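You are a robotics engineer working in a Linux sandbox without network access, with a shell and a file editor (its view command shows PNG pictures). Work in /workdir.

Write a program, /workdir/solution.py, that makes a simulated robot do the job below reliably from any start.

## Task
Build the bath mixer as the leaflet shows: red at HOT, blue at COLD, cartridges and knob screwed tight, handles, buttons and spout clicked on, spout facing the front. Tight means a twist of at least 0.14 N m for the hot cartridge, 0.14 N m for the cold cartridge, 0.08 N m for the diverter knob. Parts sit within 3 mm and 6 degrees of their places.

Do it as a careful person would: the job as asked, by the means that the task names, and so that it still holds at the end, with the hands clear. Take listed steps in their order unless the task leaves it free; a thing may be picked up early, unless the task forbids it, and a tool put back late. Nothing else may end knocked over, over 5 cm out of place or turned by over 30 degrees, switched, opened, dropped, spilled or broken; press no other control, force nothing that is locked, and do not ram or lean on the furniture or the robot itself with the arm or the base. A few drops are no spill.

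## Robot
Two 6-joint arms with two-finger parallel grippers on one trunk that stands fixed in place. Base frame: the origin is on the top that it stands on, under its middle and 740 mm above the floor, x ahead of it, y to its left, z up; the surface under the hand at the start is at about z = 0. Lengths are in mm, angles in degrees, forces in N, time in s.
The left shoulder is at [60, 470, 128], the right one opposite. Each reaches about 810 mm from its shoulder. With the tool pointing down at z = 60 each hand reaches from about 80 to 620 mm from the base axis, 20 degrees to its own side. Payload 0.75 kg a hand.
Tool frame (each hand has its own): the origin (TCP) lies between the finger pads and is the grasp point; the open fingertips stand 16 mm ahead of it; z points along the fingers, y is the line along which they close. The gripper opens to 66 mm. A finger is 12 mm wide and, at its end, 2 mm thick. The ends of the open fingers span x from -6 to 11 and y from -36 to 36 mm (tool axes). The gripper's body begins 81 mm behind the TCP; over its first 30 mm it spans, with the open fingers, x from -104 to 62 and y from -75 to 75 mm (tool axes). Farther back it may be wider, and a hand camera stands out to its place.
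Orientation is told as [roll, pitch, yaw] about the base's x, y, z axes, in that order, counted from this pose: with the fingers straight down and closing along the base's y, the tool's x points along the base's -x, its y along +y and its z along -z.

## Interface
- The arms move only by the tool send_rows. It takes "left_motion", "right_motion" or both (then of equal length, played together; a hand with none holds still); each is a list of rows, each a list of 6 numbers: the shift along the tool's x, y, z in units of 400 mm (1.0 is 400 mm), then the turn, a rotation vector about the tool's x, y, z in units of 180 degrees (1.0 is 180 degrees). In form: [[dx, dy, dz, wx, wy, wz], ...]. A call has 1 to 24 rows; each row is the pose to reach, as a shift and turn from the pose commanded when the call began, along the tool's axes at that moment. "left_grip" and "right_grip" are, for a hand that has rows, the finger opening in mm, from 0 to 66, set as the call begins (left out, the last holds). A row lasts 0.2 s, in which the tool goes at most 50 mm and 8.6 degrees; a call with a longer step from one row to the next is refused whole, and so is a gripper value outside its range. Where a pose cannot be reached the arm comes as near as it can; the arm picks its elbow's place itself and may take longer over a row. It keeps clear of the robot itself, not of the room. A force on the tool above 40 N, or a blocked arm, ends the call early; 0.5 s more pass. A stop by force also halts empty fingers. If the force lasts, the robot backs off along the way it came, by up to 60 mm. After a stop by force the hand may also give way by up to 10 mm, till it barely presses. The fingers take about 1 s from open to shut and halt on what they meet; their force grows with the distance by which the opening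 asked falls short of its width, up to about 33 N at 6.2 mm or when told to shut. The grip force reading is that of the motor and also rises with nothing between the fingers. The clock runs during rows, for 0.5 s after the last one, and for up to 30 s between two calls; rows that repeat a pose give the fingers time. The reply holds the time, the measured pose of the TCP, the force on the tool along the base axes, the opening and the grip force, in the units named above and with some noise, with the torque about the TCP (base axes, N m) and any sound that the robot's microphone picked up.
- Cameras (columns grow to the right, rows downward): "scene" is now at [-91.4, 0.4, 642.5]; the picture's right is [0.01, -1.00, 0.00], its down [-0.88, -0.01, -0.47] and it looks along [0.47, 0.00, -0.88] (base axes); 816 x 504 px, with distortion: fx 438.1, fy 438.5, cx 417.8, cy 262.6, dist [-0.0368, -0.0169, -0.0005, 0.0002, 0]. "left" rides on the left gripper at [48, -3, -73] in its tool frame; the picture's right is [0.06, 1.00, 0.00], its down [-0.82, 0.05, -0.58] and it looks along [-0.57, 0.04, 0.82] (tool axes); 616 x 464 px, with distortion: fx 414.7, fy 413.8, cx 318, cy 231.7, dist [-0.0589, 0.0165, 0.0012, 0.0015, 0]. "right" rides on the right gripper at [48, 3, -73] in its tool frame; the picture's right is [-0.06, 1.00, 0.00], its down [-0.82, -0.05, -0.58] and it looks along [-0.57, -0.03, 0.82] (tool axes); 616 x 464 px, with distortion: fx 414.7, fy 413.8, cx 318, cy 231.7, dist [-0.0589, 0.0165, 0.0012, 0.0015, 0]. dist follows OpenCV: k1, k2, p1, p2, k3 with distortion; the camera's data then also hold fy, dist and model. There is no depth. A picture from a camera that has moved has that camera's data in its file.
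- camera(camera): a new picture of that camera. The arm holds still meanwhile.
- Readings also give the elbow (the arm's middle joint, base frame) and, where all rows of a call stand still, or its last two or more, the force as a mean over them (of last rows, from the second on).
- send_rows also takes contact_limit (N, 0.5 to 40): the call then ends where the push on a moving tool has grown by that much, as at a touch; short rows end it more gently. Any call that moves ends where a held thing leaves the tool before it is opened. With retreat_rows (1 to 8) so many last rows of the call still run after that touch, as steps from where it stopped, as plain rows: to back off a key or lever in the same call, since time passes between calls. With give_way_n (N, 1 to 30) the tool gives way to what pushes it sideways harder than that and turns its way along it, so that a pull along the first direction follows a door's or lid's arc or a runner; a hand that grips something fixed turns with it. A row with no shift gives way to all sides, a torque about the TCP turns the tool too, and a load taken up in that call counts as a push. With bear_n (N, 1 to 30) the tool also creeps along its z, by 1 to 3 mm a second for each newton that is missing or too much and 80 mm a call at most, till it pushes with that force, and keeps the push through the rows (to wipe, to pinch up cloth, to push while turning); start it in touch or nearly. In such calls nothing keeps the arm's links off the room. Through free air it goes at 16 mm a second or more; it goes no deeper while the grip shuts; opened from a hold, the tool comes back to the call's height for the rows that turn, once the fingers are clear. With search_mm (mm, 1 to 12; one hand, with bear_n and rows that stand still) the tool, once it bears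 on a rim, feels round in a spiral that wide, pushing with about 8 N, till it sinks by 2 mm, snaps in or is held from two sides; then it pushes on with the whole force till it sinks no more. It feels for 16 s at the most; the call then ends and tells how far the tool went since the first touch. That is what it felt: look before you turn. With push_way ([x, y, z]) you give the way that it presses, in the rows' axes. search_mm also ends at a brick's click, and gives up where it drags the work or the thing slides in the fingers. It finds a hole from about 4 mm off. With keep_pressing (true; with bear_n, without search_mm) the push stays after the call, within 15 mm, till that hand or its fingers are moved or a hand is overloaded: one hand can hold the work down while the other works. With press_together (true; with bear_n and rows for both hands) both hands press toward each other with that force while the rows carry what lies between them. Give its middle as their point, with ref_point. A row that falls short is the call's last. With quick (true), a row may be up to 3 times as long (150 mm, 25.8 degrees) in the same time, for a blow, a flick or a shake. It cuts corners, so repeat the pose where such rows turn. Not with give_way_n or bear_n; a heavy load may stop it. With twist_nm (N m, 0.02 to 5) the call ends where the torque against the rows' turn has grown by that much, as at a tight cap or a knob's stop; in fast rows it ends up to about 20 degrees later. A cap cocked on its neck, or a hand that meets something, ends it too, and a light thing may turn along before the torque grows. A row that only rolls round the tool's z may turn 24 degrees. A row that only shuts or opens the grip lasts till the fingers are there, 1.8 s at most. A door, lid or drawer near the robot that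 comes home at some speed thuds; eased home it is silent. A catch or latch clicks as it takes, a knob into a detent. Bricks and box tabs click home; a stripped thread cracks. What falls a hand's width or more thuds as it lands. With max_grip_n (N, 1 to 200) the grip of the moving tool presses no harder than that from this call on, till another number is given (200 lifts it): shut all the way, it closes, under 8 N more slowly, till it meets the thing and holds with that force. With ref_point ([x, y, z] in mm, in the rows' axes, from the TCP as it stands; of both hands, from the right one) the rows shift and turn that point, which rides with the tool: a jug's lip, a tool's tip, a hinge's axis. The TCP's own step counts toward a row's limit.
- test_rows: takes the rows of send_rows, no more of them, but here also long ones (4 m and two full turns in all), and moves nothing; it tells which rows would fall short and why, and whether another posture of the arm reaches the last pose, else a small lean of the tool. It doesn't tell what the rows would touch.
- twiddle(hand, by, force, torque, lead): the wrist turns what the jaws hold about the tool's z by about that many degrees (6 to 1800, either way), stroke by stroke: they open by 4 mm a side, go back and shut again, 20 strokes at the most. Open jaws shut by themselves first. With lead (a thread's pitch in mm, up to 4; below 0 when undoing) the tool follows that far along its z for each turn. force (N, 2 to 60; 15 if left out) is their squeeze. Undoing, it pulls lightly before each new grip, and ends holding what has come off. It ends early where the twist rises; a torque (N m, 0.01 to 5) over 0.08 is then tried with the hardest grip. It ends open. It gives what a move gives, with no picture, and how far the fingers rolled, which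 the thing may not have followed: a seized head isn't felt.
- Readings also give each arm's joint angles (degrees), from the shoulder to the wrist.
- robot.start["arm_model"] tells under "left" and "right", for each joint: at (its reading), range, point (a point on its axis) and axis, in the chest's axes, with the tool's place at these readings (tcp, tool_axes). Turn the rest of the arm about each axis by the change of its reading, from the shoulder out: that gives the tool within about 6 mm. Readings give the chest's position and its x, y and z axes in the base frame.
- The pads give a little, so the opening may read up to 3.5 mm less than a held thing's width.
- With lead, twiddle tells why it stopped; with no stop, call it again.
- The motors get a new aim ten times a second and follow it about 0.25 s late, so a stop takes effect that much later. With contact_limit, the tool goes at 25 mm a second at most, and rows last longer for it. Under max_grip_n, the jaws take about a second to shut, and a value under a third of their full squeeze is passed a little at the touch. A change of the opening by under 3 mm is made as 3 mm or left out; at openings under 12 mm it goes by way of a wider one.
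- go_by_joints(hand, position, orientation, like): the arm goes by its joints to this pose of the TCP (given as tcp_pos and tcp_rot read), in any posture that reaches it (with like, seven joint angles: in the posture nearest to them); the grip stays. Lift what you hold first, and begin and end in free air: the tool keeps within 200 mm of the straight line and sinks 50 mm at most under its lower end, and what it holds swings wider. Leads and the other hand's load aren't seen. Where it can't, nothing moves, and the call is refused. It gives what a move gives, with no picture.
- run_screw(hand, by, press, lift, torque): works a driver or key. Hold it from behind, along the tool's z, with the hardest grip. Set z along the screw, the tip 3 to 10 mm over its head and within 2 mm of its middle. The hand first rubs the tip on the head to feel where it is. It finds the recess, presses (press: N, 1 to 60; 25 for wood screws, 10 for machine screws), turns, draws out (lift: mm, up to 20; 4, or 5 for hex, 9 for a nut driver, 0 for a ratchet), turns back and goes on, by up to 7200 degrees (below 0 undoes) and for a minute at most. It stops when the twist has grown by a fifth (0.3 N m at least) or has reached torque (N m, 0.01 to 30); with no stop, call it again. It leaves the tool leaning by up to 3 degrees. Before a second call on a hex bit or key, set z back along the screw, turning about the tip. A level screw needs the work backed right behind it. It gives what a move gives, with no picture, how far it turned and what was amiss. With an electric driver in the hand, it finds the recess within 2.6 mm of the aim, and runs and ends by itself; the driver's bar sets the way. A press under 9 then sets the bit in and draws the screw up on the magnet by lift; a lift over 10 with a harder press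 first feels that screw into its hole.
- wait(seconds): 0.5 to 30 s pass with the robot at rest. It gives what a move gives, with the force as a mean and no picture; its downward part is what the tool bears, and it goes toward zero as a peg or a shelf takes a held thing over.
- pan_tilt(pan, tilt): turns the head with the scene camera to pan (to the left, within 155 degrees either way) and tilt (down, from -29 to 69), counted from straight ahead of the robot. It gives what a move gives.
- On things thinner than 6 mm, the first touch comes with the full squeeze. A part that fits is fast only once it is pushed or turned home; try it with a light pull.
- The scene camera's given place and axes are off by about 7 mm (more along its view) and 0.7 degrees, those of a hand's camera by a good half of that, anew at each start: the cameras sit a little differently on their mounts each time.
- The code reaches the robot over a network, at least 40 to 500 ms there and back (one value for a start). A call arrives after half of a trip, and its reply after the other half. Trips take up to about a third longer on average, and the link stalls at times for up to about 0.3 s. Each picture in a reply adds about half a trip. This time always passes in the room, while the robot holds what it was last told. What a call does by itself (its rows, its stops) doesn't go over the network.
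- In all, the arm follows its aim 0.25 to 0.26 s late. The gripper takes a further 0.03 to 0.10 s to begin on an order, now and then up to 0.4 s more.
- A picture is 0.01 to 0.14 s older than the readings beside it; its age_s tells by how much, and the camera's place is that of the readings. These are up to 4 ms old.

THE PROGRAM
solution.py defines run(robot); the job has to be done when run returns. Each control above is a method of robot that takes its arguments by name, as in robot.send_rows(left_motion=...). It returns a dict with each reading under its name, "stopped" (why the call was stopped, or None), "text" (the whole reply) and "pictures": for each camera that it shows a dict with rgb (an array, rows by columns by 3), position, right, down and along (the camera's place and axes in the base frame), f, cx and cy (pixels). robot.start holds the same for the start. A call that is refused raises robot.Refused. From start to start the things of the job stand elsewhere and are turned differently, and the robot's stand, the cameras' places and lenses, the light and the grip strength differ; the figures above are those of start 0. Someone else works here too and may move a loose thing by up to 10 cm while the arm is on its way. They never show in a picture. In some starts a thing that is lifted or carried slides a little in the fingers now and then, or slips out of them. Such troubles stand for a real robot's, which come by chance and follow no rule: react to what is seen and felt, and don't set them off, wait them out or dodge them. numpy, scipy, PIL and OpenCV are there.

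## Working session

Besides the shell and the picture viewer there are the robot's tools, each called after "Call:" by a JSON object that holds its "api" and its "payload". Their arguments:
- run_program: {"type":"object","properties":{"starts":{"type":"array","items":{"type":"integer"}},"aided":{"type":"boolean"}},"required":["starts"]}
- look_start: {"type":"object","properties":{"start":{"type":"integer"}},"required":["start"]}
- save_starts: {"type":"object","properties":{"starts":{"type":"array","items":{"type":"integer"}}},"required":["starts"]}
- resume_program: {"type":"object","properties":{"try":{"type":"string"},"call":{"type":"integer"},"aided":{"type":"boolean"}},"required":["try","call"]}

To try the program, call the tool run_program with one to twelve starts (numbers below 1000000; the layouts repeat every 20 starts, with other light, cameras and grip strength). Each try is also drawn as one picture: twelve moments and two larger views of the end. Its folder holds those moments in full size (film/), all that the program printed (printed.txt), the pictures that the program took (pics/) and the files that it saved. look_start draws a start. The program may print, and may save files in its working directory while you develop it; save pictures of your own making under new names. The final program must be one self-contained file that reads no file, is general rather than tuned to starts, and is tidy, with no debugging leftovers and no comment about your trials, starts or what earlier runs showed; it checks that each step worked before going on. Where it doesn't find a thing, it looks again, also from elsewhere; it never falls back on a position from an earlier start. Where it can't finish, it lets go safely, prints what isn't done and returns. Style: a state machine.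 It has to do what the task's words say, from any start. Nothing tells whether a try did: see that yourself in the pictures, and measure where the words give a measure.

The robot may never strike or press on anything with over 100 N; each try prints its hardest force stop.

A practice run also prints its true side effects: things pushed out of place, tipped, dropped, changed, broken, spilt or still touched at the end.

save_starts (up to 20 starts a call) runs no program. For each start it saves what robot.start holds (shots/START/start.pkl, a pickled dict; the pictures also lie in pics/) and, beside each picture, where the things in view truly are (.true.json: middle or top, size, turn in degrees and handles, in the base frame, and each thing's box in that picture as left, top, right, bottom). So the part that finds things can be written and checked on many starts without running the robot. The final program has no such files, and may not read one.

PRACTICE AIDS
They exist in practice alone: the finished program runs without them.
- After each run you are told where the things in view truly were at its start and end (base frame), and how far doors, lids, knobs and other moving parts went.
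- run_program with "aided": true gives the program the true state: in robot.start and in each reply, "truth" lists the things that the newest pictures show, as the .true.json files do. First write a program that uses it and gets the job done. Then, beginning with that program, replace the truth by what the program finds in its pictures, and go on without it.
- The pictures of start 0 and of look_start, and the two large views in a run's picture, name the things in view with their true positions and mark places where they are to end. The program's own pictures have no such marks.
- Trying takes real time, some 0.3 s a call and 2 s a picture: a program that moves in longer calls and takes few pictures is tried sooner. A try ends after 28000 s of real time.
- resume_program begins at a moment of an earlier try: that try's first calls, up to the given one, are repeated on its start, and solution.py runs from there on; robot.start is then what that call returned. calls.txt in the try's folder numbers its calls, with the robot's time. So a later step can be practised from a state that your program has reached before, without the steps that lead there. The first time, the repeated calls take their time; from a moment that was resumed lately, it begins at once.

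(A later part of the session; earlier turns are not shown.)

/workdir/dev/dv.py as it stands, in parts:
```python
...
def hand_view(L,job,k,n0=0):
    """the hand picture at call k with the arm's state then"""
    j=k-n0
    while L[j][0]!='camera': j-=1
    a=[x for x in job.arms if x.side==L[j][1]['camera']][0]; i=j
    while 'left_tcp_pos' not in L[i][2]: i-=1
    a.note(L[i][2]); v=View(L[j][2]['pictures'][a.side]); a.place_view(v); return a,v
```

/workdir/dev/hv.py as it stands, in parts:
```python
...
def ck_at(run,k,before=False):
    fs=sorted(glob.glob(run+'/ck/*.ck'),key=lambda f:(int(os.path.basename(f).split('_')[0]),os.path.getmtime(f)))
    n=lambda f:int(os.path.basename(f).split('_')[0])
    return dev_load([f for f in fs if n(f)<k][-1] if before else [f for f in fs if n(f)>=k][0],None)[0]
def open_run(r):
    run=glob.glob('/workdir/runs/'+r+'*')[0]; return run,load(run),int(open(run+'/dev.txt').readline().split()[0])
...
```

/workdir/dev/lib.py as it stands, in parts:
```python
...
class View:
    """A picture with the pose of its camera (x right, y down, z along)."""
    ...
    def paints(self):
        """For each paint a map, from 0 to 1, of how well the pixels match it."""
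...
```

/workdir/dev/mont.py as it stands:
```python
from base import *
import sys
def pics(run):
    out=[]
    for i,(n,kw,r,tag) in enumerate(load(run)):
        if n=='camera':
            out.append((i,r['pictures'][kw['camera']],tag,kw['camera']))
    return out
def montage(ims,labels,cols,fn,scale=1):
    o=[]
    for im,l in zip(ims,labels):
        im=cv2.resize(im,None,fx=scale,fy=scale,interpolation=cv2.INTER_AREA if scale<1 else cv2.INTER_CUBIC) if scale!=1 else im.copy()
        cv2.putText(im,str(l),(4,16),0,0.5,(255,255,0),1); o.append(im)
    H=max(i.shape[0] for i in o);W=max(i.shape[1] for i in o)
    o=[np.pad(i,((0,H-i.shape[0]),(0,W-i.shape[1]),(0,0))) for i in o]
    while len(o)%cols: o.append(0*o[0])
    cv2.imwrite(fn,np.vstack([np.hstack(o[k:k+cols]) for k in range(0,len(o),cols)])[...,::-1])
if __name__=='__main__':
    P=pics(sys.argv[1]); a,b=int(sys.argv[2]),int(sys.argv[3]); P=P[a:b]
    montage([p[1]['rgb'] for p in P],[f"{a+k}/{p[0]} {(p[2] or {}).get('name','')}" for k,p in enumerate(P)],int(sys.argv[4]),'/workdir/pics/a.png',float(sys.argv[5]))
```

Call:
{"api": "run_program", "payload": {"starts": [60,61,62,63,64,65,66,67,68,69,70,74]}}

```text
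start 60: the program ran to its end; ended at 1388 s after 747 calls; force stops 0; side effects: none; picture: runs/035_start60/film.png
truly, at the start (base frame, mm): valve seat middle [215.0, 263.0, 6.0], turned 162.0 degrees; valve shroud middle [194.0, 44.0, 14.0], turned 112.0 degrees; valve seat middle [307.0, 92.0, 6.0], turned -126.0 degrees; valve shroud middle [171.0, -77.0, 14.0], turned 25.0 degrees; spout collar middle [205.0, -167.0, 6.0], turned 15.0 degrees; hot cartridge middle [308.0, 306.0, 35.0], turned -97.0 degrees; hot cross handle middle [128.0, 258.0, 14.0], turned -54.0 degrees; hot index button middle [295.0, 202.0, 20.0], turned -97.0 degrees; cold cartridge middle [301.0, 252.0, 35.0], turned -97.0 degrees; cold cross handle middle [175.0, 145.0, 14.0], turned -108.0 degrees; cold index button middle [289.0, 158.0, 20.0], turned -97.0 degrees; bath spout middle [325.0, -335.0, 62.0], turned -108.0 degrees; diverter knob middle [219.0, -390.0, 15.0], turned -146.0 degrees; cartridge block middle [298.0, 232.0, 9.0], turned -97.0 degrees; bath mixer body middle [320.0, -100.0, 42.0], turned -90.0 degrees; spout block middle [327.0, -336.0, 36.0], turned -108.0 degrees
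truly, at the end (base frame, mm): valve shroud middle [307.0, -11.0, 92.0], turned -26.0 degrees; valve shroud middle [308.0, -190.0, 92.0], turned 29.0 degrees; spout collar middle [307.0, -100.0, 84.0], turned -104.0 degrees; hot cross handle middle [308.0, -10.0, 122.0], turned -1.0 degrees; hot index button middle [308.0, -10.0, 137.0], turned -117.0 degrees; cold cross handle middle [308.0, -190.0, 122.0], turned -179.0 degrees; cold index button middle [308.0, -190.0, 137.0], turned -129.0 degrees; bath spout middle [266.0, -100.0, 123.0], turned -91.0 degrees; diverter knob middle [363.0, -100.0, 85.0], turned 41.0 degrees; spout block middle [326.0, -337.0, 36.0], turned -109.0 degrees
hot valve seat: mounted
cold valve seat: mounted
hot cartridge: mounted
cold cartridge: mounted
hot shroud: mounted
cold shroud: mounted
diverter knob: mounted
hot handle: mounted
cold handle: mounted
hot button: mounted
cold button: mounted
collar: mounted
spout: mounted
The mixer is built.

start 61: the program ran to its end; ended at 1317 s after 841 calls; force stops 0; side effects: none; picture: runs/035_start61/film.png
truly, at the start (base frame, mm): valve seat middle [469.0, 150.0, 6.0], turned 105.0 degrees; valve shroud middle [526.0, 240.0, 14.0], turned -83.0 degrees; valve seat middle [264.0, 302.0, 6.0], turned -25.0 degrees; valve shroud middle [213.0, 92.0, 14.0], turned -138.0 degrees; spout collar middle [220.0, -194.0, 6.0], turned 45.0 degrees; hot cartridge middle [399.0, 348.0, 35.0], turned -89.0 degrees; hot cross handle middle [134.0, 287.0, 14.0], turned -127.0 degrees; hot index button middle [401.0, 243.0, 20.0], turned -89.0 degrees; cold cartridge middle [400.0, 293.0, 35.0], turned -89.0 degrees; cold cross handle middle [252.0, 203.0, 14.0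], turned -86.0 degrees; cold index button middle [402.0, 198.0, 20.0], turned -89.0 degrees; bath spout middle [400.0, -443.0, 13.0], turned 38.0 degrees; diverter knob middle [105.0, -347.0, 15.0], turned -180.0 degrees; bath mixer body middle [370.0, -50.0, 42.0], turned -90.0 degrees; cartridge block middle [400.0, 273.0, 9.0], turned -89.0 degrees; mixer leaflet middle [643.0, -68.0, 133.0], turned -82.0 degrees
truly, at the end (base frame, mm): valve shroud middle [358.0, 41.0, 92.0], turned -142.0 degrees; valve shroud middle [357.0, -141.0, 92.0], turned -159.0 degrees; spout collar middle [359.0, -50.0, 84.0], turned 28.0 degrees; hot cross handle middle [358.0, 40.0, 122.0], turned -91.0 degrees; hot index button middle [358.0, 40.0, 137.0], turned -128.0 degrees; cold cross handle middle [358.0, -140.0, 122.0], turned 179.0 degrees; cold index button middle [358.0, -140.0, 137.0], turned -129.0 degrees; bath spout middle [316.0, -50.0, 123.0], turned -90.0 degrees; diverter knob middle [413.0, -50.0, 85.0], turned -82.0 degrees
hot valve seat: mounted
cold valve seat: mounted
hot cartridge: mounted
cold cartridge: mounted
hot shroud: mounted
cold shroud: mounted
diverter knob: mounted
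hot handle: mounted
cold handle: mounted
hot button: mounted
cold button: mounted
collar: mounted
spout: mounted
The mixer is built.

start 62: the program ran to its end; ended at 1445 s after 900 calls; force stops 0; side effects: none; picture: runs/035_start62/film.png
truly, at the start (base frame, mm): valve seat middle [124.0, 332.0, 6.0], turned -25.0 degrees; valve shroud middle [289.0, 281.0, 14.0], turned -143.0 degrees; valve seat middle [374.0, 395.0, 6.0], turned 118.0 degrees; valve shroud middle [520.0, 197.0, 14.0], turned -69.0 degrees; spout collar middle [228.0, -285.0, 6.0], turned 66.0 degrees; hot cartridge middle [406.0, 298.0, 35.0], turned -80.0 degrees; hot cross handle middle [270.0, 364.0, 14.0], turned 23.0 degrees; hot index button middle [424.0, 195.0, 20.0], turned -80.0 degrees; cold cartridge middle [416.0, 244.0, 35.0], turned -80.0 degrees; cold cross handle middle [145.0, 209.0, 14.0], turned 94.0 degrees; cold index button middle [432.0, 151.0, 20.0], turned -80.0 degrees; bath spout middle [352.0, -316.0, 62.0], turned -118.0 degrees; diverter knob middle [145.0, -319.0, 15.0], turned -131.0 degrees; spout block middle [354.0, -317.0, 36.0], turned -118.0 degrees; cartridge block middle [419.0, 224.0, 9.0], turned -80.0 degrees
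truly, at the end (base frame, mm): valve shroud middle [357.0, 41.0, 92.0], turned -163.0 degrees; valve shroud middle [356.0, -140.0, 92.0], turned -111.0 degrees; spout collar middle [359.0, -49.0, 84.0], turned -17.0 degrees; hot cross handle middle [358.0, 40.0, 122.0], turned 0.0 degrees; hot index button middle [358.0, 40.0, 137.0], turned -118.0 degrees; cold cross handle middle [358.0, -140.0, 122.0], turned 1.0 degrees; cold index button middle [358.0, -140.0, 137.0], turned -129.0 degrees; bath spout middle [316.0, -50.0, 123.0], turned -90.0 degrees; diverter knob middle [413.0, -50.0, 85.0], turned -22.0 degrees
hot valve seat: the part is not as it was seen
hot valve seat: the part is not as it was seen
hot valve seat: mounted
cold valve seat: mounted
hot cartridge: mounted
cold cartridge: mounted
hot shroud: mounted
cold shroud: the part slipped out of the hand
cold shroud: mounted
diverter knob: mounted
hot handle: mounted
cold handle: mounted
hot button: mounted
cold button: mounted
collar: the part slipped out of the hand
collar: the part is 4 mm aside, 1 mm high, 0 degrees askew
collar: mounted
spout: the part is not under the hand
spout: mounted
The mixer is built.

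start 63: the program ran to its end; ended at 1244 s after 804 calls; force stops 0; side effects: none; picture: runs/035_start63/film.png
truly, at the start (base frame, mm): valve seat middle [279.0, 541.0, 6.0], turned -140.0 degrees; valve shroud middle [563.0, 231.0, 14.0], turned -9.0 degrees; valve seat middle [139.0, -9.0, 6.0], turned 147.0 degrees; valve shroud middle [234.0, 350.0, 14.0], turned 127.0 degrees; spout collar middle [185.0, -162.0, 6.0], turned 178.0 degrees; hot cartridge middle [397.0, 417.0, 35.0], turned -91.0 degrees; hot cross handle middle [303.0, 245.0, 14.0], turned -79.0 degrees; hot index button middle [395.0, 312.0, 20.0], turned -91.0 degrees; cold cartridge middle [396.0, 362.0, 35.0], turned -91.0 degrees; cold cross handle middle [104.0, 180.0, 14.0], turned -84.0 degrees; cold index button middle [394.0, 267.0, 20.0], turned -91.0 degrees; bath spout middle [331.0, -281.0, 62.0], turned -79.0 degrees; diverter knob middle [85.0, -318.0, 15.0], turned 81.0 degrees; spout block middle [333.0, -280.0, 36.0], turned -79.0 degrees; cartridge block middle [395.0, 342.0, 9.0], turned -91.0 degrees; mixer leaflet middle [545.0, -91.0, 133.0], turned -84.0 degrees
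truly, at the end (base frame, mm): valve shroud middle [307.0, -91.0, 92.0], turned -53.0 degrees; valve shroud middle [307.0, 89.0, 92.0], turned 88.0 degrees; spout collar middle [307.0, 0.0, 84.0], turned 159.0 degrees; hot cross handle middle [308.0, 90.0, 122.0], turned -89.0 degrees; hot index button middle [308.0, 90.0, 137.0], turned -149.0 degrees; cold cross handle middle [308.0, -90.0, 122.0], turned -178.0 degrees; cold index button middle [308.0, -90.0, 137.0], turned -130.0 degrees; bath spout middle [266.0, -1.0, 123.0], turned -89.0 degrees; diverter knob middle [363.0, 0.0, 85.0], turned -175.0 degrees; cartridge block middle [395.0, 342.0, 9.0], turned -91.0 degrees
hot valve seat: mounted
cold valve seat: the part stopped 4 mm short
cold valve seat: mounted
hot cartridge: mounted
cold cartridge: mounted
hot shroud: mounted
cold shroud: mounted
diverter knob: mounted
hot handle: mounted
cold handle: mounted
hot button: mounted
cold button: mounted
collar: mounted
spout: mounted
The mixer is built.

start 64: the program ran to its end; ended at 1035 s after 447 calls; force stops 0; side effects: none; picture: runs/035_start64/film.png
truly, at the start (base frame, mm): valve seat middle [447.0, 425.0, 6.0], turned -85.0 degrees; valve shroud middle [212.0, 1.0, 14.0], turned 176.0 degrees; valve seat middle [537.0, 38.0, 6.0], turned 73.0 degrees; valve shroud middle [513.0, 139.0, 14.0], turned -95.0 degrees; spout collar middle [251.0, -297.0, 6.0], turned 80.0 degrees; hot cartridge middle [428.0, 342.0, 35.0], turned -91.0 degrees; hot cross handle middle [149.0, 175.0, 14.0], turned -76.0 degrees; hot index button middle [425.0, 237.0, 20.0], turned -91.0 degrees; cold cartridge middle [427.0, 287.0, 35.0], turned -91.0 degrees; cold cross handle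 middle [341.0, 193.0, 14.0], turned -77.0 degrees; cold index button middle [424.0, 192.0, 20.0], turned -91.0 degrees; bath spout middle [431.0, -335.0, 62.0], turned -77.0 degrees; diverter knob middle [346.0, -450.0, 15.0], turned 1.0 degrees; bath mixer body middle [370.0, -50.0, 42.0], turned -90.0 degrees; cartridge block middle [426.0, 267.0, 9.0], turned -91.0 degrees; spout block middle [433.0, -334.0, 36.0], turned -77.0 degrees
truly, at the end (base frame, mm): valve shroud middle [212.0, 1.0, 14.0], turned 176.0 degrees; valve seat middle [358.0, 39.0, 71.0], turned 38.0 degrees; valve shroud middle [513.0, 139.0, 14.0], turned -95.0 degrees; spout collar middle [251.0, -297.0, 6.0], turned 80.0 degrees; hot cartridge middle [428.0, 342.0, 35.0], turned -91.0 degrees; hot cross handle middle [149.0, 175.0, 14.0], turned -76.0 degrees; hot index button middle [425.0, 237.0, 20.0], turned -91.0 degrees; cold cartridge middle [427.0, 287.0, 35.0], turned -91.0 degrees; cold cross handle middle [341.0, 193.0, 14.0], turned -77.0 degrees; cold index button middle [424.0, 192.0, 20.0], turned -91.0 degrees; bath spout middle [431.0, -335.0, 62.0], turned -77.0 degrees; diverter knob middle [346.0, -450.0, 15.0], turned 1.0 degrees
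hot valve seat: the part stopped 3 mm short
hot valve seat: the part is not pressed home
hot valve seat: no hand can take the part
hot valve seat: the part is not as it was seen
hot valve seat: the part is not as it was seen
hot valve seat: mounted
cold valve seat: no hand can take the part
cold valve seat: no hand can take the part
cold valve seat: no hand can take the part
cold valve seat: no hand can take the part
cold valve seat: no hand can take the part
cold valve seat: no hand can take the part
cold valve seat: the part is not as it was seen
cold valve seat: no hand can take the part
cold valve seat: no hand can take the part
cold valve seat: no hand can take the part
cold valve seat: the part is not as it was seen
cold valve seat: no hand can take the part
cold valve seat: no hand can take the part
cold valve seat: no hand can take the part
cold valve seat: the part is not as it was seen
cold valve seat: no hand can take the part
cold valve seat: no hand can take the part
cold valve seat: the part is not as it was seen
cold valve seat: no hand can take the part
cold valve seat: no hand can take the part
cold valve seat: no hand can take the part
Not done: cold valve seat, hot cartridge, cold cartridge, hot shroud, cold shroud, diverter knob, hot handle, cold handle, hot button, cold button, collar, spout

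start 65: the program ran to its end; ended at 1811 s after 958 calls; force stops 2, the hardest at 40 N; side effects: none; picture: runs/035_start65/film.png
truly, at the start (base frame, mm): valve seat middle [216.0, 538.0, 6.0], turned -104.0 degrees; valve shroud middle [462.0, 153.0, 14.0], turned -114.0 degrees; valve seat middle [170.0, 149.0, 6.0], turned -88.0 degrees; valve shroud middle [107.0, 94.0, 14.0], turned -59.0 degrees; spout collar middle [313.0, -304.0, 6.0], turned 62.0 degrees; hot cartridge middle [371.0, 486.0, 35.0], turned -91.0 degrees; hot cross handle middle [288.0, 329.0, 14.0], turned -83.0 degrees; hot index button middle [368.0, 381.0, 20.0], turned -91.0 degrees; cold cartridge middle [369.0, 431.0, 35.0], turned -91.0 degrees; cold cross handle middle [76.0, 228.0, 14.0], turned -110.0 degrees; cold index button middle [367.0, 336.0, 20.0], turned -91.0 degrees; bath spout middle [448.0, -222.0, 13.0], turned 94.0 degrees; diverter knob middle [164.0, -221.0, 15.0], turned 95.0 degrees; cartridge block middle [369.0, 411.0, 9.0], turned -91.0 degrees; spout block middle [403.0, -172.0, 36.0], turned -69.0 degrees; bath mixer body middle [320.0, 50.0, 42.0], turned -90.0 degrees
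truly, at the end (base frame, mm): valve shroud middle [308.0, 140.0, 92.0], turned -134.0 degrees; valve shroud middle [308.0, -41.0, 92.0], turned -82.0 degrees; spout collar middle [313.0, -304.0, 6.0], turned 62.0 degrees; hot cross handle middle [308.0, 140.0, 122.0], turned -91.0 degrees; hot index button middle [308.0, 140.0, 137.0], turned -151.0 degrees; cold cross handle middle [308.0, -40.0, 122.0], turned -179.0 degrees; cold index button middle [306.0, -46.0, 144.0], turned 112.0 degrees; bath spout middle [448.0, -222.0, 13.0], turned 94.0 degrees; diverter knob middle [363.0, 50.0, 85.0], turned 115.0 degrees; cartridge block middle [369.0, 411.0, 9.0], turned -91.0 degrees
hot valve seat: mounted
cold valve seat: mounted
hot cartridge: mounted
cold cartridge: mounted
hot shroud: mounted
cold shroud: mounted
diverter knob: mounted
hot handle: mounted
cold handle: mounted
hot button: mounted
cold button: no grip: the hand was 2 mm off, the jaws 0 mm apart
cold button: the part is not as it was seen
cold button: the part is not pressed home
cold button: the part is not on the body
cold button: the part is not as it was seen
cold button: the part is not as it was seen
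cold button: the part is not as it was seen
cold button: the part is not as it was seen
cold button: the part is not as it was seen
cold button: the part is not as it was seen
cold button: the part is not as it was seen
cold button: the part is not as it was seen
cold button: the part is not as it was seen
cold button: the part is not as it was seen
cold button: the part is not as it was seen
cold button: the part is not as it was seen
cold button: the part is not as it was seen
cold button: the part is not as it was seen
cold button: the part is not as it was seen
cold button: the part is not as it was seen
cold button: the part is not as it was seen
Not done: cold button, collar, spout

start 66: the program ran to its end; ended at 1341 s after 760 calls; force stops 0; side effects: none; picture: runs/035_start66/film.png
truly, at the start (base frame, mm): valve seat middle [306.0, 327.0, 6.0], turned -149.0 degrees; valve shroud middle [180.0, -134.0, 14.0], turned 84.0 degrees; valve seat middle [148.0, 172.0, 6.0], turned -118.0 degrees; valve shroud middle [523.0, 301.0, 14.0], turned 156.0 degrees; spout collar middle [179.0, -214.0, 6.0], turned 40.0 degrees; hot cartridge middle [351.0, 253.0, 35.0], turned -95.0 degrees; hot cross handle middle [190.0, 275.0, 14.0], turned -93.0 degrees; hot index button middle [341.0, 148.0, 20.0], turned -95.0 degrees; cold cartridge middle [345.0, 198.0, 35.0], turned -95.0 degrees; cold cross handle middle [237.0, 138.0, 14.0], turned 43.0 degrees; cold index button middle [337.0, 104.0, 20.0], turned -95.0 degrees; bath spout middle [390.0, -349.0, 62.0], turned -97.0 degrees; diverter knob middle [121.0, -313.0, 15.0], turned -113.0 degrees; bath mixer body middle [320.0, -100.0, 42.0], turned -90.0 degrees; mixer leaflet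 middle [554.0, 23.0, 133.0], turned -89.0 degrees; cartridge block middle [344.0, 178.0, 9.0], turned -95.0 degrees
truly, at the end (base frame, mm): valve shroud middle [308.0, -191.0, 92.0], turned 84.0 degrees; valve shroud middle [308.0, -9.0, 92.0], turned -117.0 degrees; spout collar middle [308.0, -101.0, 84.0], turned 20.0 degrees; hot cross handle middle [308.0, -10.0, 122.0], turned -91.0 degrees; hot index button middle [308.0, -10.0, 137.0], turned -114.0 degrees; cold cross handle middle [308.0, -190.0, 122.0], turned 1.0 degrees; cold index button middle [308.0, -190.0, 137.0], turned -136.0 degrees; bath spout middle [266.0, -100.0, 123.0], turned -90.0 degrees; diverter knob middle [363.0, -100.0, 85.0], turned -28.0 degrees; spout block middle [392.0, -350.0, 36.0], turned -97.0 degrees
hot valve seat: mounted
cold valve seat: mounted
hot cartridge: mounted
cold cartridge: mounted
hot shroud: mounted
cold shroud: mounted
diverter knob: mounted
hot handle: mounted
cold handle: mounted
hot button: the part is not as it was seen
hot button: the part is not as it was seen
hot button: mounted
cold button: mounted
collar: mounted
spout: mounted
The mixer is built.

start 67: the program ran to its end; ended at 3166 s after 1067 calls; force stops 0; side effects: none; picture: runs/035_start67/film.png
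truly, at the start (base frame, mm): valve seat middle [552.0, 124.0, 6.0], turned -89.0 degrees; valve shroud middle [309.0, 417.0, 14.0], turned 33.0 degrees; valve seat middle [527.0, 36.0, 6.0], turned -171.0 degrees; valve shroud middle [200.0, -248.0, 14.0], turned -23.0 degrees; spout collar middle [229.0, -28.0, 6.0], turned -65.0 degrees; hot cartridge middle [409.0, 269.0, 35.0], turned -92.0 degrees; hot cross handle middle [304.0, 229.0, 14.0], turned -81.0 degrees; hot index button middle [405.0, 164.0, 20.0], turned -92.0 degrees; cold cartridge middle [407.0, 214.0, 35.0], turned -92.0 degrees; cold cross handle middle [141.0, 64.0, 14.0], turned 108.0 degrees; cold index button middle [403.0, 119.0, 20.0], turned -92.0 degrees; bath spout middle [458.0, -449.0, 13.0], turned 48.0 degrees; diverter knob middle [331.0, -316.0, 15.0], turned -154.0 degrees; bath mixer body middle [370.0, -100.0, 42.0], turned -90.0 degrees; cartridge block middle [406.0, 194.0, 9.0], turned -92.0 degrees; spout block middle [458.0, -376.0, 36.0], turned -122.0 degrees
truly, at the end (base frame, mm): valve shroud middle [357.0, -10.0, 92.0], turned -8.0 degrees; valve shroud middle [358.0, -191.0, 92.0], turned -22.0 degrees; spout collar middle [358.0, -100.0, 84.0], turned -81.0 degrees; hot cross handle middle [358.0, -10.0, 122.0], turned -90.0 degrees; hot index button middle [358.0, -10.0, 137.0], turned -110.0 degrees; cold cross handle middle [358.0, -190.0, 122.0], turned 89.0 degrees; cold index button middle [358.0, -190.0, 137.0], turned -130.0 degrees; bath spout middle [480.0, -429.0, 14.0], turned 59.0 degrees; diverter knob middle [413.0, -100.0, 85.0], turned -26.0 degrees; spout block middle [458.0, -376.0, 36.0], turned -122.0 degrees; bath mixer body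 middle [370.0, -100.0, 42.0], turned -90.0 degrees
hot valve seat: mounted
cold valve seat: mounted
hot cartridge: the part slipped out of the hand
hot cartridge: the part is not screwed home
hot cartridge: mounted
cold cartridge: mounted
hot shroud: mounted
cold shroud: mounted
diverter knob: mounted
hot handle: mounted
cold handle: mounted
hot button: mounted
cold button: mounted
collar: the part slipped out of the hand
collar: mounted
spout: the part slipped out of the hand
spout: no hand can take the part
spout: the part is not in sight
spout: no hand can take the part
spout: the part is not in sight
spout: no hand can take the part
spout: the part is not in sight
spout: no hand can take the part
spout: no hand can take the part
spout: no hand can take the part
spout: no hand can take the part
spout: the part is not in sight
Not done: spout

start 68: the program ran to its end; ended at 1230 s after 778 calls; force stops 0; side effects: none; picture: runs/035_start68/film.png
truly, at the start (base frame, mm): valve seat middle [247.0, 3.0, 6.0], turned 74.0 degrees; valve shroud middle [479.0, 416.0, 14.0], turned -88.0 degrees; valve seat middle [281.0, 271.0, 6.0], turned 105.0 degrees; valve shroud middle [498.0, 215.0, 14.0], turned -103.0 degrees; spout collar middle [312.0, -412.0, 6.0], turned -32.0 degrees; hot cartridge middle [382.0, 371.0, 35.0], turned -104.0 degrees; hot cross handle middle [163.0, 341.0, 14.0], turned -104.0 degrees; hot index button middle [357.0, 269.0, 20.0], turned -104.0 degrees; cold cartridge middle [369.0, 317.0, 35.0], turned -104.0 degrees; cold cross handle middle [169.0, 249.0, 14.0], turned -94.0 degrees; cold index button middle [347.0, 225.0, 20.0], turned -104.0 degrees; bath spout middle [377.0, -257.0, 62.0],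 turned -72.0 degrees; diverter knob middle [193.0, -279.0, 15.0], turned 50.0 degrees; bath mixer body middle [370.0, 0.0, 42.0], turned -90.0 degrees; cartridge block middle [364.0, 298.0, 9.0], turned -104.0 degrees; spout block middle [379.0, -256.0, 36.0], turned -72.0 degrees
truly, at the end (base frame, mm): valve shroud middle [357.0, 90.0, 92.0], turned -148.0 degrees; valve shroud middle [359.0, -91.0, 92.0], turned -145.0 degrees; spout collar middle [358.0, 0.0, 84.0], turned 8.0 degrees; hot cross handle middle [358.0, 90.0, 122.0], turned -90.0 degrees; hot index button middle [358.0, 90.0, 137.0], turned -143.0 degrees; cold cross handle middle [358.0, -90.0, 122.0], turned -178.0 degrees; cold index button middle [358.0, -90.0, 137.0], turned -124.0 degrees; bath spout middle [316.0, 0.0, 123.0], turned -90.0 degrees; diverter knob middle [413.0, 0.0, 85.0], turned 57.0 degrees
hot valve seat: mounted
cold valve seat: mounted
hot cartridge: mounted
cold cartridge: mounted
hot shroud: mounted
cold shroud: mounted
diverter knob: mounted
hot handle: mounted
cold handle: mounted
hot button: mounted
cold button: mounted
collar: mounted
spout: mounted
The mixer is built.

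start 69: the program ran to its end; ended at 1319 s after 822 calls; force stops 0; side effects: none; picture: runs/035_start69/film.png
truly, at the start (base frame, mm): valve seat middle [297.0, 255.0, 6.0], turned 154.0 degrees; valve shroud middle [500.0, 35.0, 14.0], turned 21.0 degrees; valve seat middle [378.0, 218.0, 6.0], turned 51.0 degrees; valve shroud middle [228.0, -88.0, 14.0], turned -27.0 degrees; spout collar middle [498.0, -34.0, 6.0], turned -61.0 degrees; hot cartridge middle [473.0, 309.0, 35.0], turned -78.0 degrees; hot cross handle middle [237.0, 376.0, 14.0], turned 46.0 degrees; hot index button middle [495.0, 206.0, 20.0], turned -78.0 degrees; cold cartridge middle [485.0, 255.0, 35.0], turned -78.0 degrees; cold cross handle middle [223.0, 241.0, 14.0], turned 48.0 degrees; cold index button middle [504.0, 162.0, 20.0], turned -78.0 degrees; bath spout middle [439.0, -331.0, 62.0], turned -88.0 degrees; diverter knob middle [116.0, -287.0, 15.0], turned 55.0 degrees; bath mixer body middle [370.0, -50.0, 42.0], turned -90.0 degrees; cartridge block middle [489.0, 236.0, 9.0], turned -78.0 degrees; mixer leaflet middle [682.0, -8.0, 133.0], turned -87.0 degrees
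truly, at the end (base frame, mm): valve shroud middle [359.0, 39.0, 92.0], turned 1.0 degrees; valve shroud middle [359.0, -140.0, 92.0], turned -33.0 degrees; spout collar middle [358.0, -49.0, 84.0], turned -60.0 degrees; hot cross handle middle [358.0, 40.0, 122.0], turned -1.0 degrees; hot index button middle [358.0, 40.0, 137.0], turned -116.0 degrees; cold cross handle middle [358.0, -140.0, 122.0], turned 1.0 degrees; cold index button middle [358.0, -140.0, 137.0], turned -116.0 degrees; bath spout middle [316.0, -50.0, 123.0], turned -90.0 degrees; diverter knob middle [413.0, -50.0, 85.0], turned 152.0 degrees
hot valve seat: mounted
cold valve seat: mounted
hot cartridge: mounted
cold cartridge: mounted
hot shroud: no grip: the hand was 5 mm off, the jaws 62 mm apart
hot shroud: mounted
cold shroud: mounted
diverter knob: mounted
hot handle: mounted
cold handle: mounted
hot button: mounted
cold button: mounted
collar: mounted
spout: mounted
The mixer is built.

start 70: the program ran to its end; ended at 1239 s after 777 calls; force stops 0; side effects: none; picture: runs/035_start70/film.png
truly, at the start (base frame, mm): valve seat middle [297.0, 469.0, 6.0], turned 129.0 degrees; valve shroud middle [170.0, 33.0, 14.0], turned -132.0 degrees; valve seat middle [261.0, 389.0, 6.0], turned 58.0 degrees; valve shroud middle [499.0, 13.0, 14.0], turned 67.0 degrees; spout collar middle [195.0, -80.0, 6.0], turned -96.0 degrees; hot cartridge middle [509.0, 414.0, 35.0], turned -116.0 degrees; hot cross handle middle [168.0, 261.0, 14.0], turned -128.0 degrees; hot index button middle [462.0, 320.0, 20.0], turned -116.0 degrees; cold cartridge middle [484.0, 365.0, 35.0], turned -116.0 degrees; cold cross handle middle [348.0, 296.0, 14.0], turned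 -63.0 degrees; cold index button middle [442.0, 279.0, 20.0], turned -116.0 degrees; bath spout middle [419.0, -311.0, 62.0], turned -119.0 degrees; diverter knob middle [155.0, -161.0, 15.0], turned 72.0 degrees; spout block middle [420.0, -312.0, 36.0], turned -119.0 degrees; cartridge block middle [475.0, 347.0, 9.0], turned -116.0 degrees
truly, at the end (base frame, mm): valve shroud middle [358.0, 91.0, 92.0], turned -132.0 degrees; valve shroud middle [358.0, -89.0, 92.0], turned 26.0 degrees; spout collar middle [358.0, 1.0, 84.0], turned -75.0 degrees; hot cross handle middle [358.0, 90.0, 122.0], turned -90.0 degrees; hot index button middle [358.0, 90.0, 137.0], turned -178.0 degrees; cold cross handle middle [358.0, -90.0, 122.0], turned -180.0 degrees; cold index button middle [358.0, -90.0, 137.0], turned -158.0 degrees; bath spout middle [316.0, 0.0, 123.0], turned -90.0 degrees; diverter knob middle [413.0, 0.0, 85.0], turned 57.0 degrees
hot valve seat: mounted
cold valve seat: mounted
hot cartridge: mounted
cold cartridge: mounted
hot shroud: mounted
cold shroud: mounted
diverter knob: mounted
hot handle: mounted
cold handle: mounted
hot button: mounted
cold button: mounted
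collar: mounted
spout: mounted
The mixer is built.

start 74: the program ran to its end; ended at 1211 s after 799 calls; force stops 1, the hardest at 40 N; side effects: none; picture: runs/035_start74/film.png
truly, at the start (base frame, mm): valve seat middle [396.0, 396.0, 6.0], turned 55.0 degrees; valve shroud middle [196.0, 72.0, 14.0], turned -159.0 degrees; valve seat middle [224.0, -14.0, 6.0], turned -13.0 degrees; valve shroud middle [235.0, -165.0, 14.0], turned 50.0 degrees; spout collar middle [191.0, -76.0, 6.0], turned -53.0 degrees; hot cartridge middle [409.0, 325.0, 35.0], turned -111.0 degrees; hot cross handle middle [239.0, 337.0, 14.0], turned -55.0 degrees; hot index button middle [371.0, 227.0, 20.0], turned -111.0 degrees; cold cartridge middle [389.0, 274.0, 35.0], turned -111.0 degrees; cold cross handle middle [215.0, 156.0, 14.0], turned -120.0 degrees; cold index button middle [354.0, 186.0, 20.0], turned -111.0 degrees; bath spout middle [486.0, -286.0, 62.0], turned -80.0 degrees; diverter knob middle [172.0, -389.0, 15.0], turned -112.0 degrees; bath mixer body middle [370.0, -50.0, 42.0], turned -90.0 degrees; cartridge block middle [382.0, 255.0, 9.0], turned -111.0 degrees; mixer leaflet middle [621.0, 16.0, 133.0], turned -98.0 degrees
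truly, at the end (base frame, mm): valve shroud middle [357.0, 41.0, 92.0], turned -159.0 degrees; valve shroud middle [359.0, -139.0, 92.0], turned 30.0 degrees; spout collar middle [357.0, -50.0, 84.0], turned -71.0 degrees; hot cross handle middle [358.0, 40.0, 122.0], turned -89.0 degrees; hot index button middle [358.0, 40.0, 137.0], turned -134.0 degrees; cold cross handle middle [358.0, -140.0, 122.0], turned 179.0 degrees; cold index button middle [358.0, -140.0, 137.0], turned -132.0 degrees; bath spout middle [316.0, -50.0, 123.0], turned -90.0 degrees; diverter knob middle [413.0, -50.0, 85.0], turned 21.0 degrees
hot valve seat: mounted
cold valve seat: mounted
hot cartridge: mounted
cold cartridge: mounted
hot shroud: mounted
cold shroud: the part is not under the hand
cold shroud: the part is not as it was seen
cold shroud: mounted
diverter knob: mounted
hot handle: mounted
cold handle: mounted
hot button: mounted
cold button: mounted
collar: mounted
spout: mounted
The mixer is built.
```

```bash
cd /workdir/runs/035_start64; grep -n "" dev.txt | cut -c1-190 | sed -n 8,95p
```

```text
8:18 -- SEARCH hot valve seat t 53.4
9:22 head [374.2 -51.0 -3.9] -0.07 0.70 552
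10:22 table [374.3 -51.1 -0.0] blo73(431,266) blo53(437,-337) kno94(347,-449) col88(255,-297) but81(429,236) shr80(215,-0) but80(428,191) shr73(518,137) sea73(541,37) sea73(451,423) han71(15
11:22 -- CHOOSE hot valve seat t 62.5
12:22 plan left hot valve seat 10.8 [451.4 423.2 -0.1] [361.9 39.0 72.5] [-4.0 17.0 108.0 -6.0 55.0 -6.0] [-54.0 36.0 62.0 -6.0 82.0 5.0] lean 0.00
13:22 -- APPROACH hot valve seat t 62.5
14:25 seen [1.5 2.9 -0.9] 0.37 0.96 0.71 0.00
15:25 plan left hot valve seat 10.8 [453.0 426.1 -1.0] [361.9 39.0 72.5] [-4.0 18.0 108.0 -6.0 55.0 -5.0] [-54.0 36.0 62.0 -6.0 82.0 5.0] lean 0.00
16:25 -- GRASP hot valve seat t 79.3
17:27 seen [0.0 0.6 -0.5] -0.00 0.90 0.78 0.00
18:29 at grasp [0.5 0.4 1.1]
19:31 grip 18.4 33.4
20:33 held [0.0 0.1 0.3] [0.2 -0.4 0.0] 0.83 0.80 0.83 0.00 18.4
21:33 -- CARRY hot valve seat t 91.5
22:36 -- INSERT hot valve seat t 99.3
23:37 held [5.2 0.6 1.6] [-0.2 4.4 0.1] 0.32 0.39 0.28 0.00 18.4
24:37 held [0.3 1.7 14.3] [0.1 -15.9 0.2] 0.36 0.39 0.29 0.00 18.4
25:37 body [4.0 1.2 -1.4] -0.55 0.81 187
26:44 lined up [-0.2 0.4 4.8]
27:45 lowered [-0.1 -0.6 5.4] 0.00 0.80
28:46 lowered [0.2 -1.2 4.0] 0.00 9.2
29:47 lowered [0.2 -1.1 3.9] 0.00 12.0
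30:48 lowered [0.1 -0.9 3.8] 4.5 8.3
31:49 lowered [-0.3 0.1 0.8] 9.0 9.7
32:50 lowered [-0.2 0.1 0.8] 9.0 10.5
33:51 held [0.7 -0.3 -2.6] [0.0 -6.1 0.0] 0.74 0.39 0.74 0.00 18.4
34:51 body [0.2 0.0 -1.9] -0.02 0.80 178
35:51 inserted [-1.9 2.2 4.3] 
36:53 reply t 135.7 [0.5 -0.3 2.0] 17.9 stopped in row 2 (left hand): the force on the tool changed by as much as was asked; the commanded pose now li
37:54 lowered [0.1 -0.1 4.7] 0.00 -2.60
38:55 lowered [0.1 -0.5 3.3] 4.5 -1.30
39:56 lowered [0.1 -0.6 3.0] 9.0 8.3
40:57 held [-0.9 -0.0 -0.3] [0.1 3.2 0.0] 0.53 0.08 0.53 0.00 17.9
41:57 held [-4.1 0.6 4.1] [-0.0 -8.3 -0.0] 0.50 0.53 0.50 0.00 17.9
42:57 body [-0.4 0.0 -1.8] -0.05 0.83 171
43:57 inserted [-1.0 1.7 3.0] 
44:59 PRINT hot valve seat: the part stopped 3 mm short
45:59 -- INSERT hot valve seat t 142.4
46:60 held [-2.4 0.2 1.5] [-0.0 -8.7 -0.0] 0.54 0.36 0.54 0.00 17.9
47:60 held [-0.0 0.0 -0.1] [-0.1 -0.5 -0.2] 0.57 0.54 0.57 0.00 17.9
48:60 body [0.2 -0.1 -1.2] -0.11 0.75 191
49:63 held [-0.2 0.1 0.5] [-0.1 -0.0 -0.2] 0.61 0.59 0.61 0.00 17.9
50:63 body [0.4 -0.2 -1.6] -0.10 0.71 182
51:65 lined up [-0.4 0.1 4.9]
52:66 lowered [0.2 -0.8 9.1] 0.00 3.1
53:67 lowered [0.1 1.2 2.6] 4.5 -3.7
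54:68 lowered [0.8 -0.2 2.1] 4.5 8.3
55:69 lowered [0.4 0.3 2.0] 9.0 0.60
56:70 held [0.2 0.1 0.8] [-0.0 4.4 -0.1] 0.50 0.32 0.50 0.00 17.9
57:70 held [-5.7 0.5 4.0] [-0.1 -15.7 -0.3] 0.42 0.50 0.00 0.00 17.9
58:70 body [0.1 -0.0 -1.5] 0.10 0.62 152
59:70 inserted [1.0 -0.7 0.9] 
60:70 -- RELEASE hot valve seat t 154.6
61:73 -- CHECK hot valve seat t 158.7
62:74 body [0.0 0.3 -1.3] -0.24 0.80 200
63:74 check [-1.2 1.5 19.9] 0.34 0.71 0.71 0.00 False
64:74 PRINT hot valve seat: the part is not pressed home
65:74 -- CHOOSE hot valve seat t 158.7
66:74 PRINT hot valve seat: no hand can take the part
67:74 -- SEARCH hot valve seat t 158.7
68:78 head [374.3 -51.1 -3.9] -0.06 0.70 552
69:78 table [377.4 -50.0 -0.0] blo73(431,266) blo53(437,-337) kno94(347,-449) col88(255,-297) but81(429,236) shr80(215,-0) but80(428,191) shr73(518,137) sea73(541,37) han71(153,174) car64(43
70:78 -- CHOOSE hot valve seat t 171.5
71:78 plan left None 7.7 [544.3 38.2 -0.1] [250.0 80.0 0.0] [-40.0 60.0 32.0 -7.0 73.0 4.0] [-61.0 15.0 112.0 -11.0 38.0 16.0] lean 15.0
72:78 -- APPROACH hot valve seat t 171.5
73:83 seen [0.1 0.5 -1.0] 0.17 0.97 0.00 0.00
74:83 table [377.4 -50.0 -0.0] blo73(431,266) blo53(437,-337) kno94(347,-449) col88(255,-297) but81(429,236) shr80(215,-0) but80(428,191) shr73(518,137) sea73(541,37) han71(153,174) car64(43
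75:83 PRINT hot valve seat: the part is not as it was seen
76:83 -- CHOOSE hot valve seat t 187.2
77:83 plan left None 8.2 [544.7 38.5 -1.5] [250.0 80.0 0.0] [-40.0 60.0 32.0 -7.0 73.0 4.0] [-61.0 15.0 112.0 -11.0 38.0 16.0] lean 15.0
78:83 -- APPROACH hot valve seat t 187.2
79:86 seen [-0.3 0.1 0.4] 0.06 0.90 0.00 0.00
80:86 table [377.4 -50.0 -0.0] blo73(431,266) blo53(437,-337) kno94(347,-449) col88(255,-297) but81(429,236) shr80(215,-0) but80(428,191) shr73(518,137) sea73(541,37) han71(153,174) car64(43
81:86 PRINT hot valve seat: the part is not as it was seen
82:86 -- SEARCH hot valve seat t 191.9
83:91 head [374.3 -51.0 -3.9] -0.05 0.70 553
84:91 table [377.4 -50.0 -0.0] blo73(431,266) blo53(437,-337) kno94(347,-449) col88(255,-297) but81(429,236) shr80(215,-0) but80(428,191) shr73(518,137) sea73(541,37) han71(153,174) car64(43
85:93 head [374.1 -48.9 -3.5] -0.05 0.69 553
86:93 table [377.4 -50.0 -0.0] blo73(431,266) blo53(437,-337) kno94(347,-449) col88(255,-297) but81(429,236) shr80(215,-0) but80(428,191) shr73(518,137) sea73(541,37) han71(153,174) car64(43
87:95 head [373.9 -53.0 -4.1] -0.03 0.68 554
88:95 table [377.4 -50.0 -0.0] blo73(431,266) blo53(437,-337) kno94(347,-449) col88(255,-297) but81(429,236) shr80(215,-0) but80(428,191) shr73(518,137) sea73(541,37) han71(153,174) car64(43
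89:95 -- CHOOSE hot valve seat t 202.2
90:95 plan left None 5.0 [541.2 37.1 -0.1] [250.0 80.0 0.0] [-40.0 59.0 33.0 -7.0 73.0 4.0] [-61.0 15.0 112.0 -11.0 38.0 16.0] lean 15.0
91:95 -- APPROACH hot valve seat t 202.2
92:99 seen [3.7 1.1 -2.1] 0.00 0.93 0.79 0.00
93:99 plan left None 6.5 [544.9 38.2 -2.2] [250.0 80.0 0.0] [-40.0 60.0 31.0 -7.0 73.0 4.0] [-61.0 15.0 112.0 -11.0 38.0 16.0] lean 15.0
94:99 -- GRASP hot valve seat t 225.4
95:101 seen [0.3 1.6 0.2] 0.00 0.71 0.71 0.00
```

```bash
cd /workdir/dev; cat cp.py; python3 hv.py 035_start64 33,37,51,57,60,70,74,83 1.5 170,130,450,400 4; grep -n "" ../runs/035_start64/dev.txt | cut -c1-170 | sed -n 96,150p
```

```text
"""cp.py run calls cols scale [crop] [gamma]: montage of the pictures at these call numbers"""
from mont import *
import glob
run=glob.glob('/workdir/runs/'+sys.argv[1]+'*')[0]; L=load(run,False)
n0=int(open(run+'/dev.txt').readline().split()[0])
ks=[int(k) for k in sys.argv[2].split(',')]
crop=[int(v) for v in sys.argv[5].split(',')] if len(sys.argv)>5 else [0,0,2000,2000]
g=float(sys.argv[6]) if len(sys.argv)>6 else 1
ims=[]
for k in ks:
    j=k-n0
    while L[j][0]!='camera': j-=1
    im=cv2.imdecode(np.frombuffer(list(L[j][2]['pictures'].values())[0]['rgb'],np.uint8),1)
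    ims.append(((im[crop[1]:crop[3],crop[0]:crop[2]]/255.)**g*255).astype(np.uint8))
montage(ims,ks,int(sys.argv[3]),'/workdir/pics/a.png',float(sys.argv[4]))
96:103 at grasp [-0.2 -0.2 -1.0]
97:105 grip 18.2 33.4
98:107 held [-0.3 0.1 -0.1] [0.1 2.5 -0.4] 0.64 0.45 0.64 0.00 18.9
99:107 -- CARRY hot valve seat t 236.3
100:110 -- SET_DOWN hot valve seat t 245.3
101:111 held [0.1 -0.0 -0.2] [0.1 0.4 -0.3] 0.83 0.83 0.83 0.00 18.2
102:117 lined up [0.4 0.3 4.0]
103:118 lowered [-1.8 0.4 0.9] 0.00 5.3
104:119 lowered [-1.8 0.3 0.7] 0.00 7.7
105:120 lowered [-1.6 -0.3 0.3] 4.5 9.0
106:123 -- CHOOSE hot valve seat t 260.4
107:123 plan left hot valve seat 10.7 [248.3 79.6 0.0] [366.5 40.2 72.5] [-63.0 23.0 98.0 -6.0 59.0 -4.0] [-53.0 36.0 61.0 -6.0 83.0 17.0] lean 0.00
108:123 -- APPROACH hot valve seat t 260.4
109:128 seen [-1.2 -1.0 -1.2] 0.33 0.90 0.60 0.00
110:128 plan left hot valve seat 10.8 [247.1 78.6 -1.2] [366.5 40.2 72.5] [-63.0 23.0 98.0 -6.0 59.0 -5.0] [-53.0 36.0 61.0 -6.0 83.0 17.0] lean 0.00
111:128 -- GRASP hot valve seat t 269.6
112:130 seen [0.3 0.2 -0.8] -0.00 0.87 0.87 0.00
113:132 at grasp [0.3 0.4 0.2]
114:134 grip 18.0 32.8
115:136 held [0.0 0.1 -0.0] [0.1 0.1 -0.0] 0.72 0.68 0.72 0.00 18.0
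116:136 -- CARRY hot valve seat t 281.5
117:139 -- INSERT hot valve seat t 287.9
118:140 held [0.4 -0.0 -0.1] [0.2 3.5 -0.1] 0.63 0.52 0.63 0.00 18.0
119:140 body [-0.5 0.3 -1.5] 0.37 0.83 201
120:141 held [-0.0 -0.1 -0.5] [0.1 -3.5 -0.0] 0.65 0.57 0.65 0.00 18.0
121:141 body [-0.0 -0.0 -1.5] 0.02 0.85 201
122:142 held [-0.0 -0.0 0.0] [0.3 -0.2 -0.2] 0.61 0.59 0.61 0.00 18.0
123:142 body [-0.0 -0.0 -1.5] 0.01 0.82 201
124:146 lined up [-0.1 0.5 2.8]
125:147 lowered [0.4 0.7 4.9] 0.00 3.3
126:148 lowered [0.7 -0.1 3.2] 0.00 7.0
127:149 lowered [0.3 0.3 0.9] 0.00 2.90
128:150 lowered [0.3 0.1 0.8] 0.00 6.9
129:151 lowered [0.6 0.0 0.5] 4.5 4.5
130:152 held [-0.6 0.2 0.8] [0.1 -0.9 -0.0] 0.63 0.57 0.63 0.00 18.0
131:152 body [-0.2 -0.0 -1.4] 0.09 0.79 188
132:152 inserted [0.8 0.0 0.4] 
133:152 -- RELEASE hot valve seat t 301.2
134:155 -- CHECK hot valve seat t 305.2
135:156 body [-0.0 0.0 -1.5] -0.06 0.85 223
136:160 body [0.2 0.1 -1.3] 0.02 0.75 187
137:160 check [0.0 0.0 0.0] 0.03 0.00 0.00 0.00 False
138:160 PRINT hot valve seat: mounted
139:160 -- CHOOSE cold valve seat t 311.3
140:160 -- SEARCH cold valve seat t 311.3
141:164 head [374.3 -51.1 -4.2] -0.08 0.69 553
142:164 table [377.5 -49.6 -0.0] blo73(431,266) blo53(437,-337) kno94(347,-449) col88(255,-297) but81(429,236) shr80(215,-0) but80(428,191) shr73(518,137) han71(153,174) 
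143:166 head [374.1 -48.9 -3.7] -0.11 0.71 553
144:166 table [377.5 -49.6 -0.0] blo73(431,266) blo53(437,-337) kno94(347,-449) col88(255,-297) but81(429,236) shr80(215,-0) but80(428,191) shr73(518,137) han71(153,174) 
145:168 head [374.2 -53.1 -4.6] -0.02 0.69 554
146:168 table [377.5 -49.6 -0.0] blo73(431,266) blo53(437,-337) kno94(347,-449) col88(255,-297) but81(429,236) shr80(215,-0) but80(428,191) shr73(518,137) han71(153,174) 
147:170 head [376.1 -50.9 -3.6] -0.06 0.69 550
148:170 table [377.5 -49.6 -0.0] blo73(431,266) blo53(437,-337) kno94(347,-449) col88(255,-297) but81(429,236) shr80(215,-0) but80(428,191) shr73(518,137) han71(153,174) 
149:172 head [372.3 -47.8 -4.3] -0.11 0.74 465
150:172 table [377.5 -49.6 -0.0] blo73(431,266) blo53(437,-337) kno94(347,-449) col88(255,-297) but81(429,236) shr80(215,-0) but80(428,191) shr73(518,137) han71(153,174) 
```

View /workdir/pics/a.png

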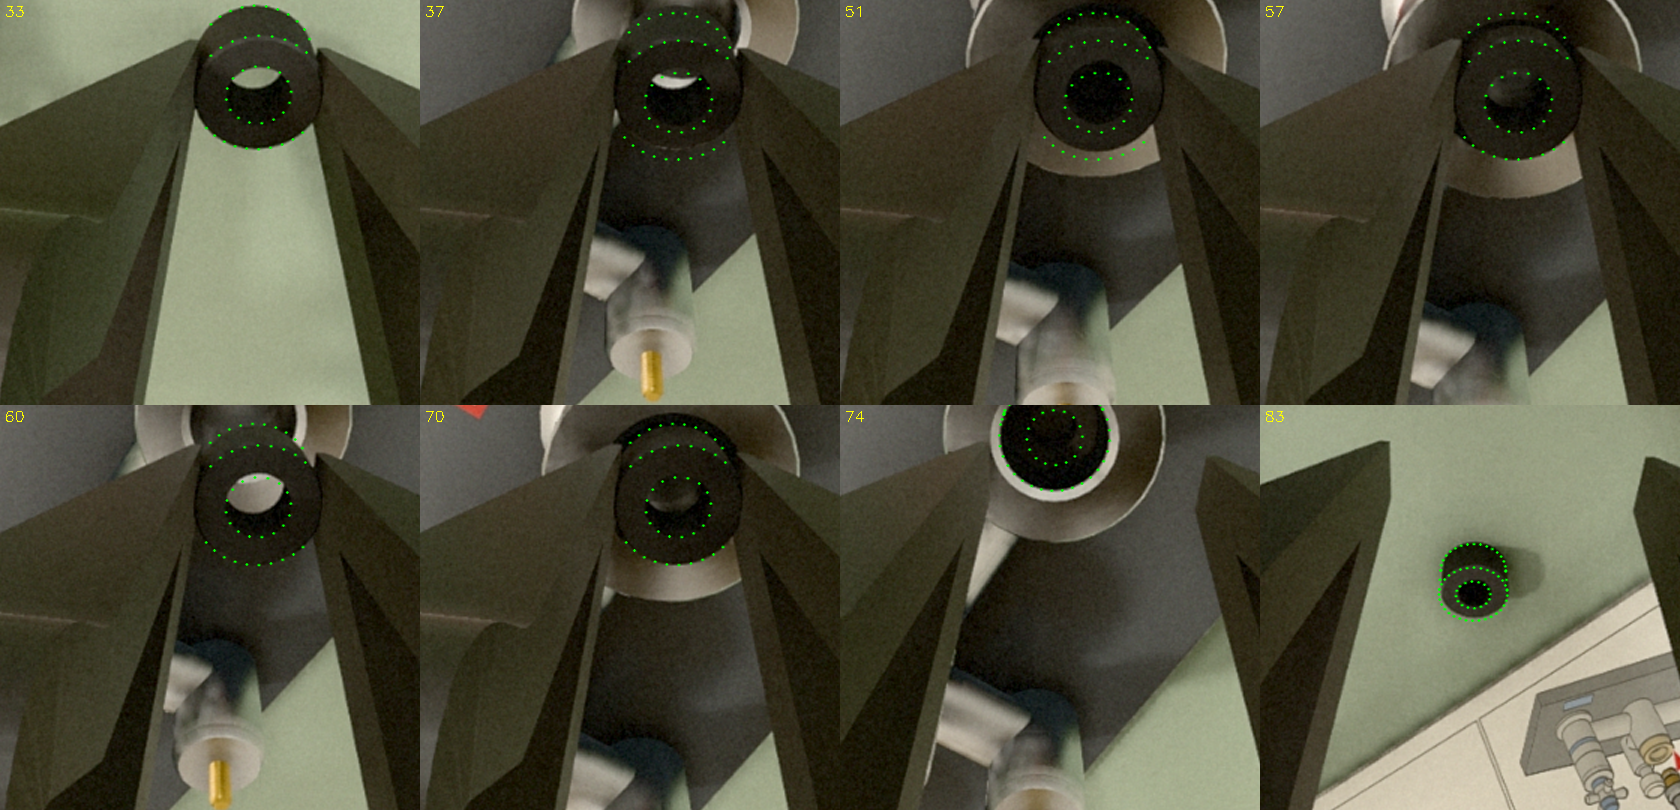

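```bash
cd /workdir/dev; cat > t25.py <<'EOF'
from hv import *
run,L,n0=open_run(sys.argv[1]); ims=[]; ks=[int(k) for k in sys.argv[2].split(',')]
for k in ks:
    j=k-n0
    while L[j][0]!='camera': j-=1
    if L[j][1]['camera']=='scene': v=View(L[j][2]['pictures']['scene'])
    else: job=ck_at(run,k); a,v=hand_view(L,job,k,n0)
    P=v.paints(); print(k,v.table)
    ims+=[v.rgb,(np.dstack([P[p] for p in sys.argv[3].split(',')])*255).astype(np.uint8)]
montage(ims,[k for k in ks for _ in (0,1)],4,'/workdir/pics/a.png',float(sys.argv[4]) if len(sys.argv)>4 else .65)
EOF
python3 t25.py 035_start64 25,74,83,86,156,160 black,table,chrome
```

```text
25 [149.62 159.89 125.52]
74 [145.78 154.76 119.58]
83 [122.08 129.63  99.48]
86 [124.01 131.56 100.89]
156 [139.79 148.13 115.53]
160 [139.07 147.85 113.95]
```

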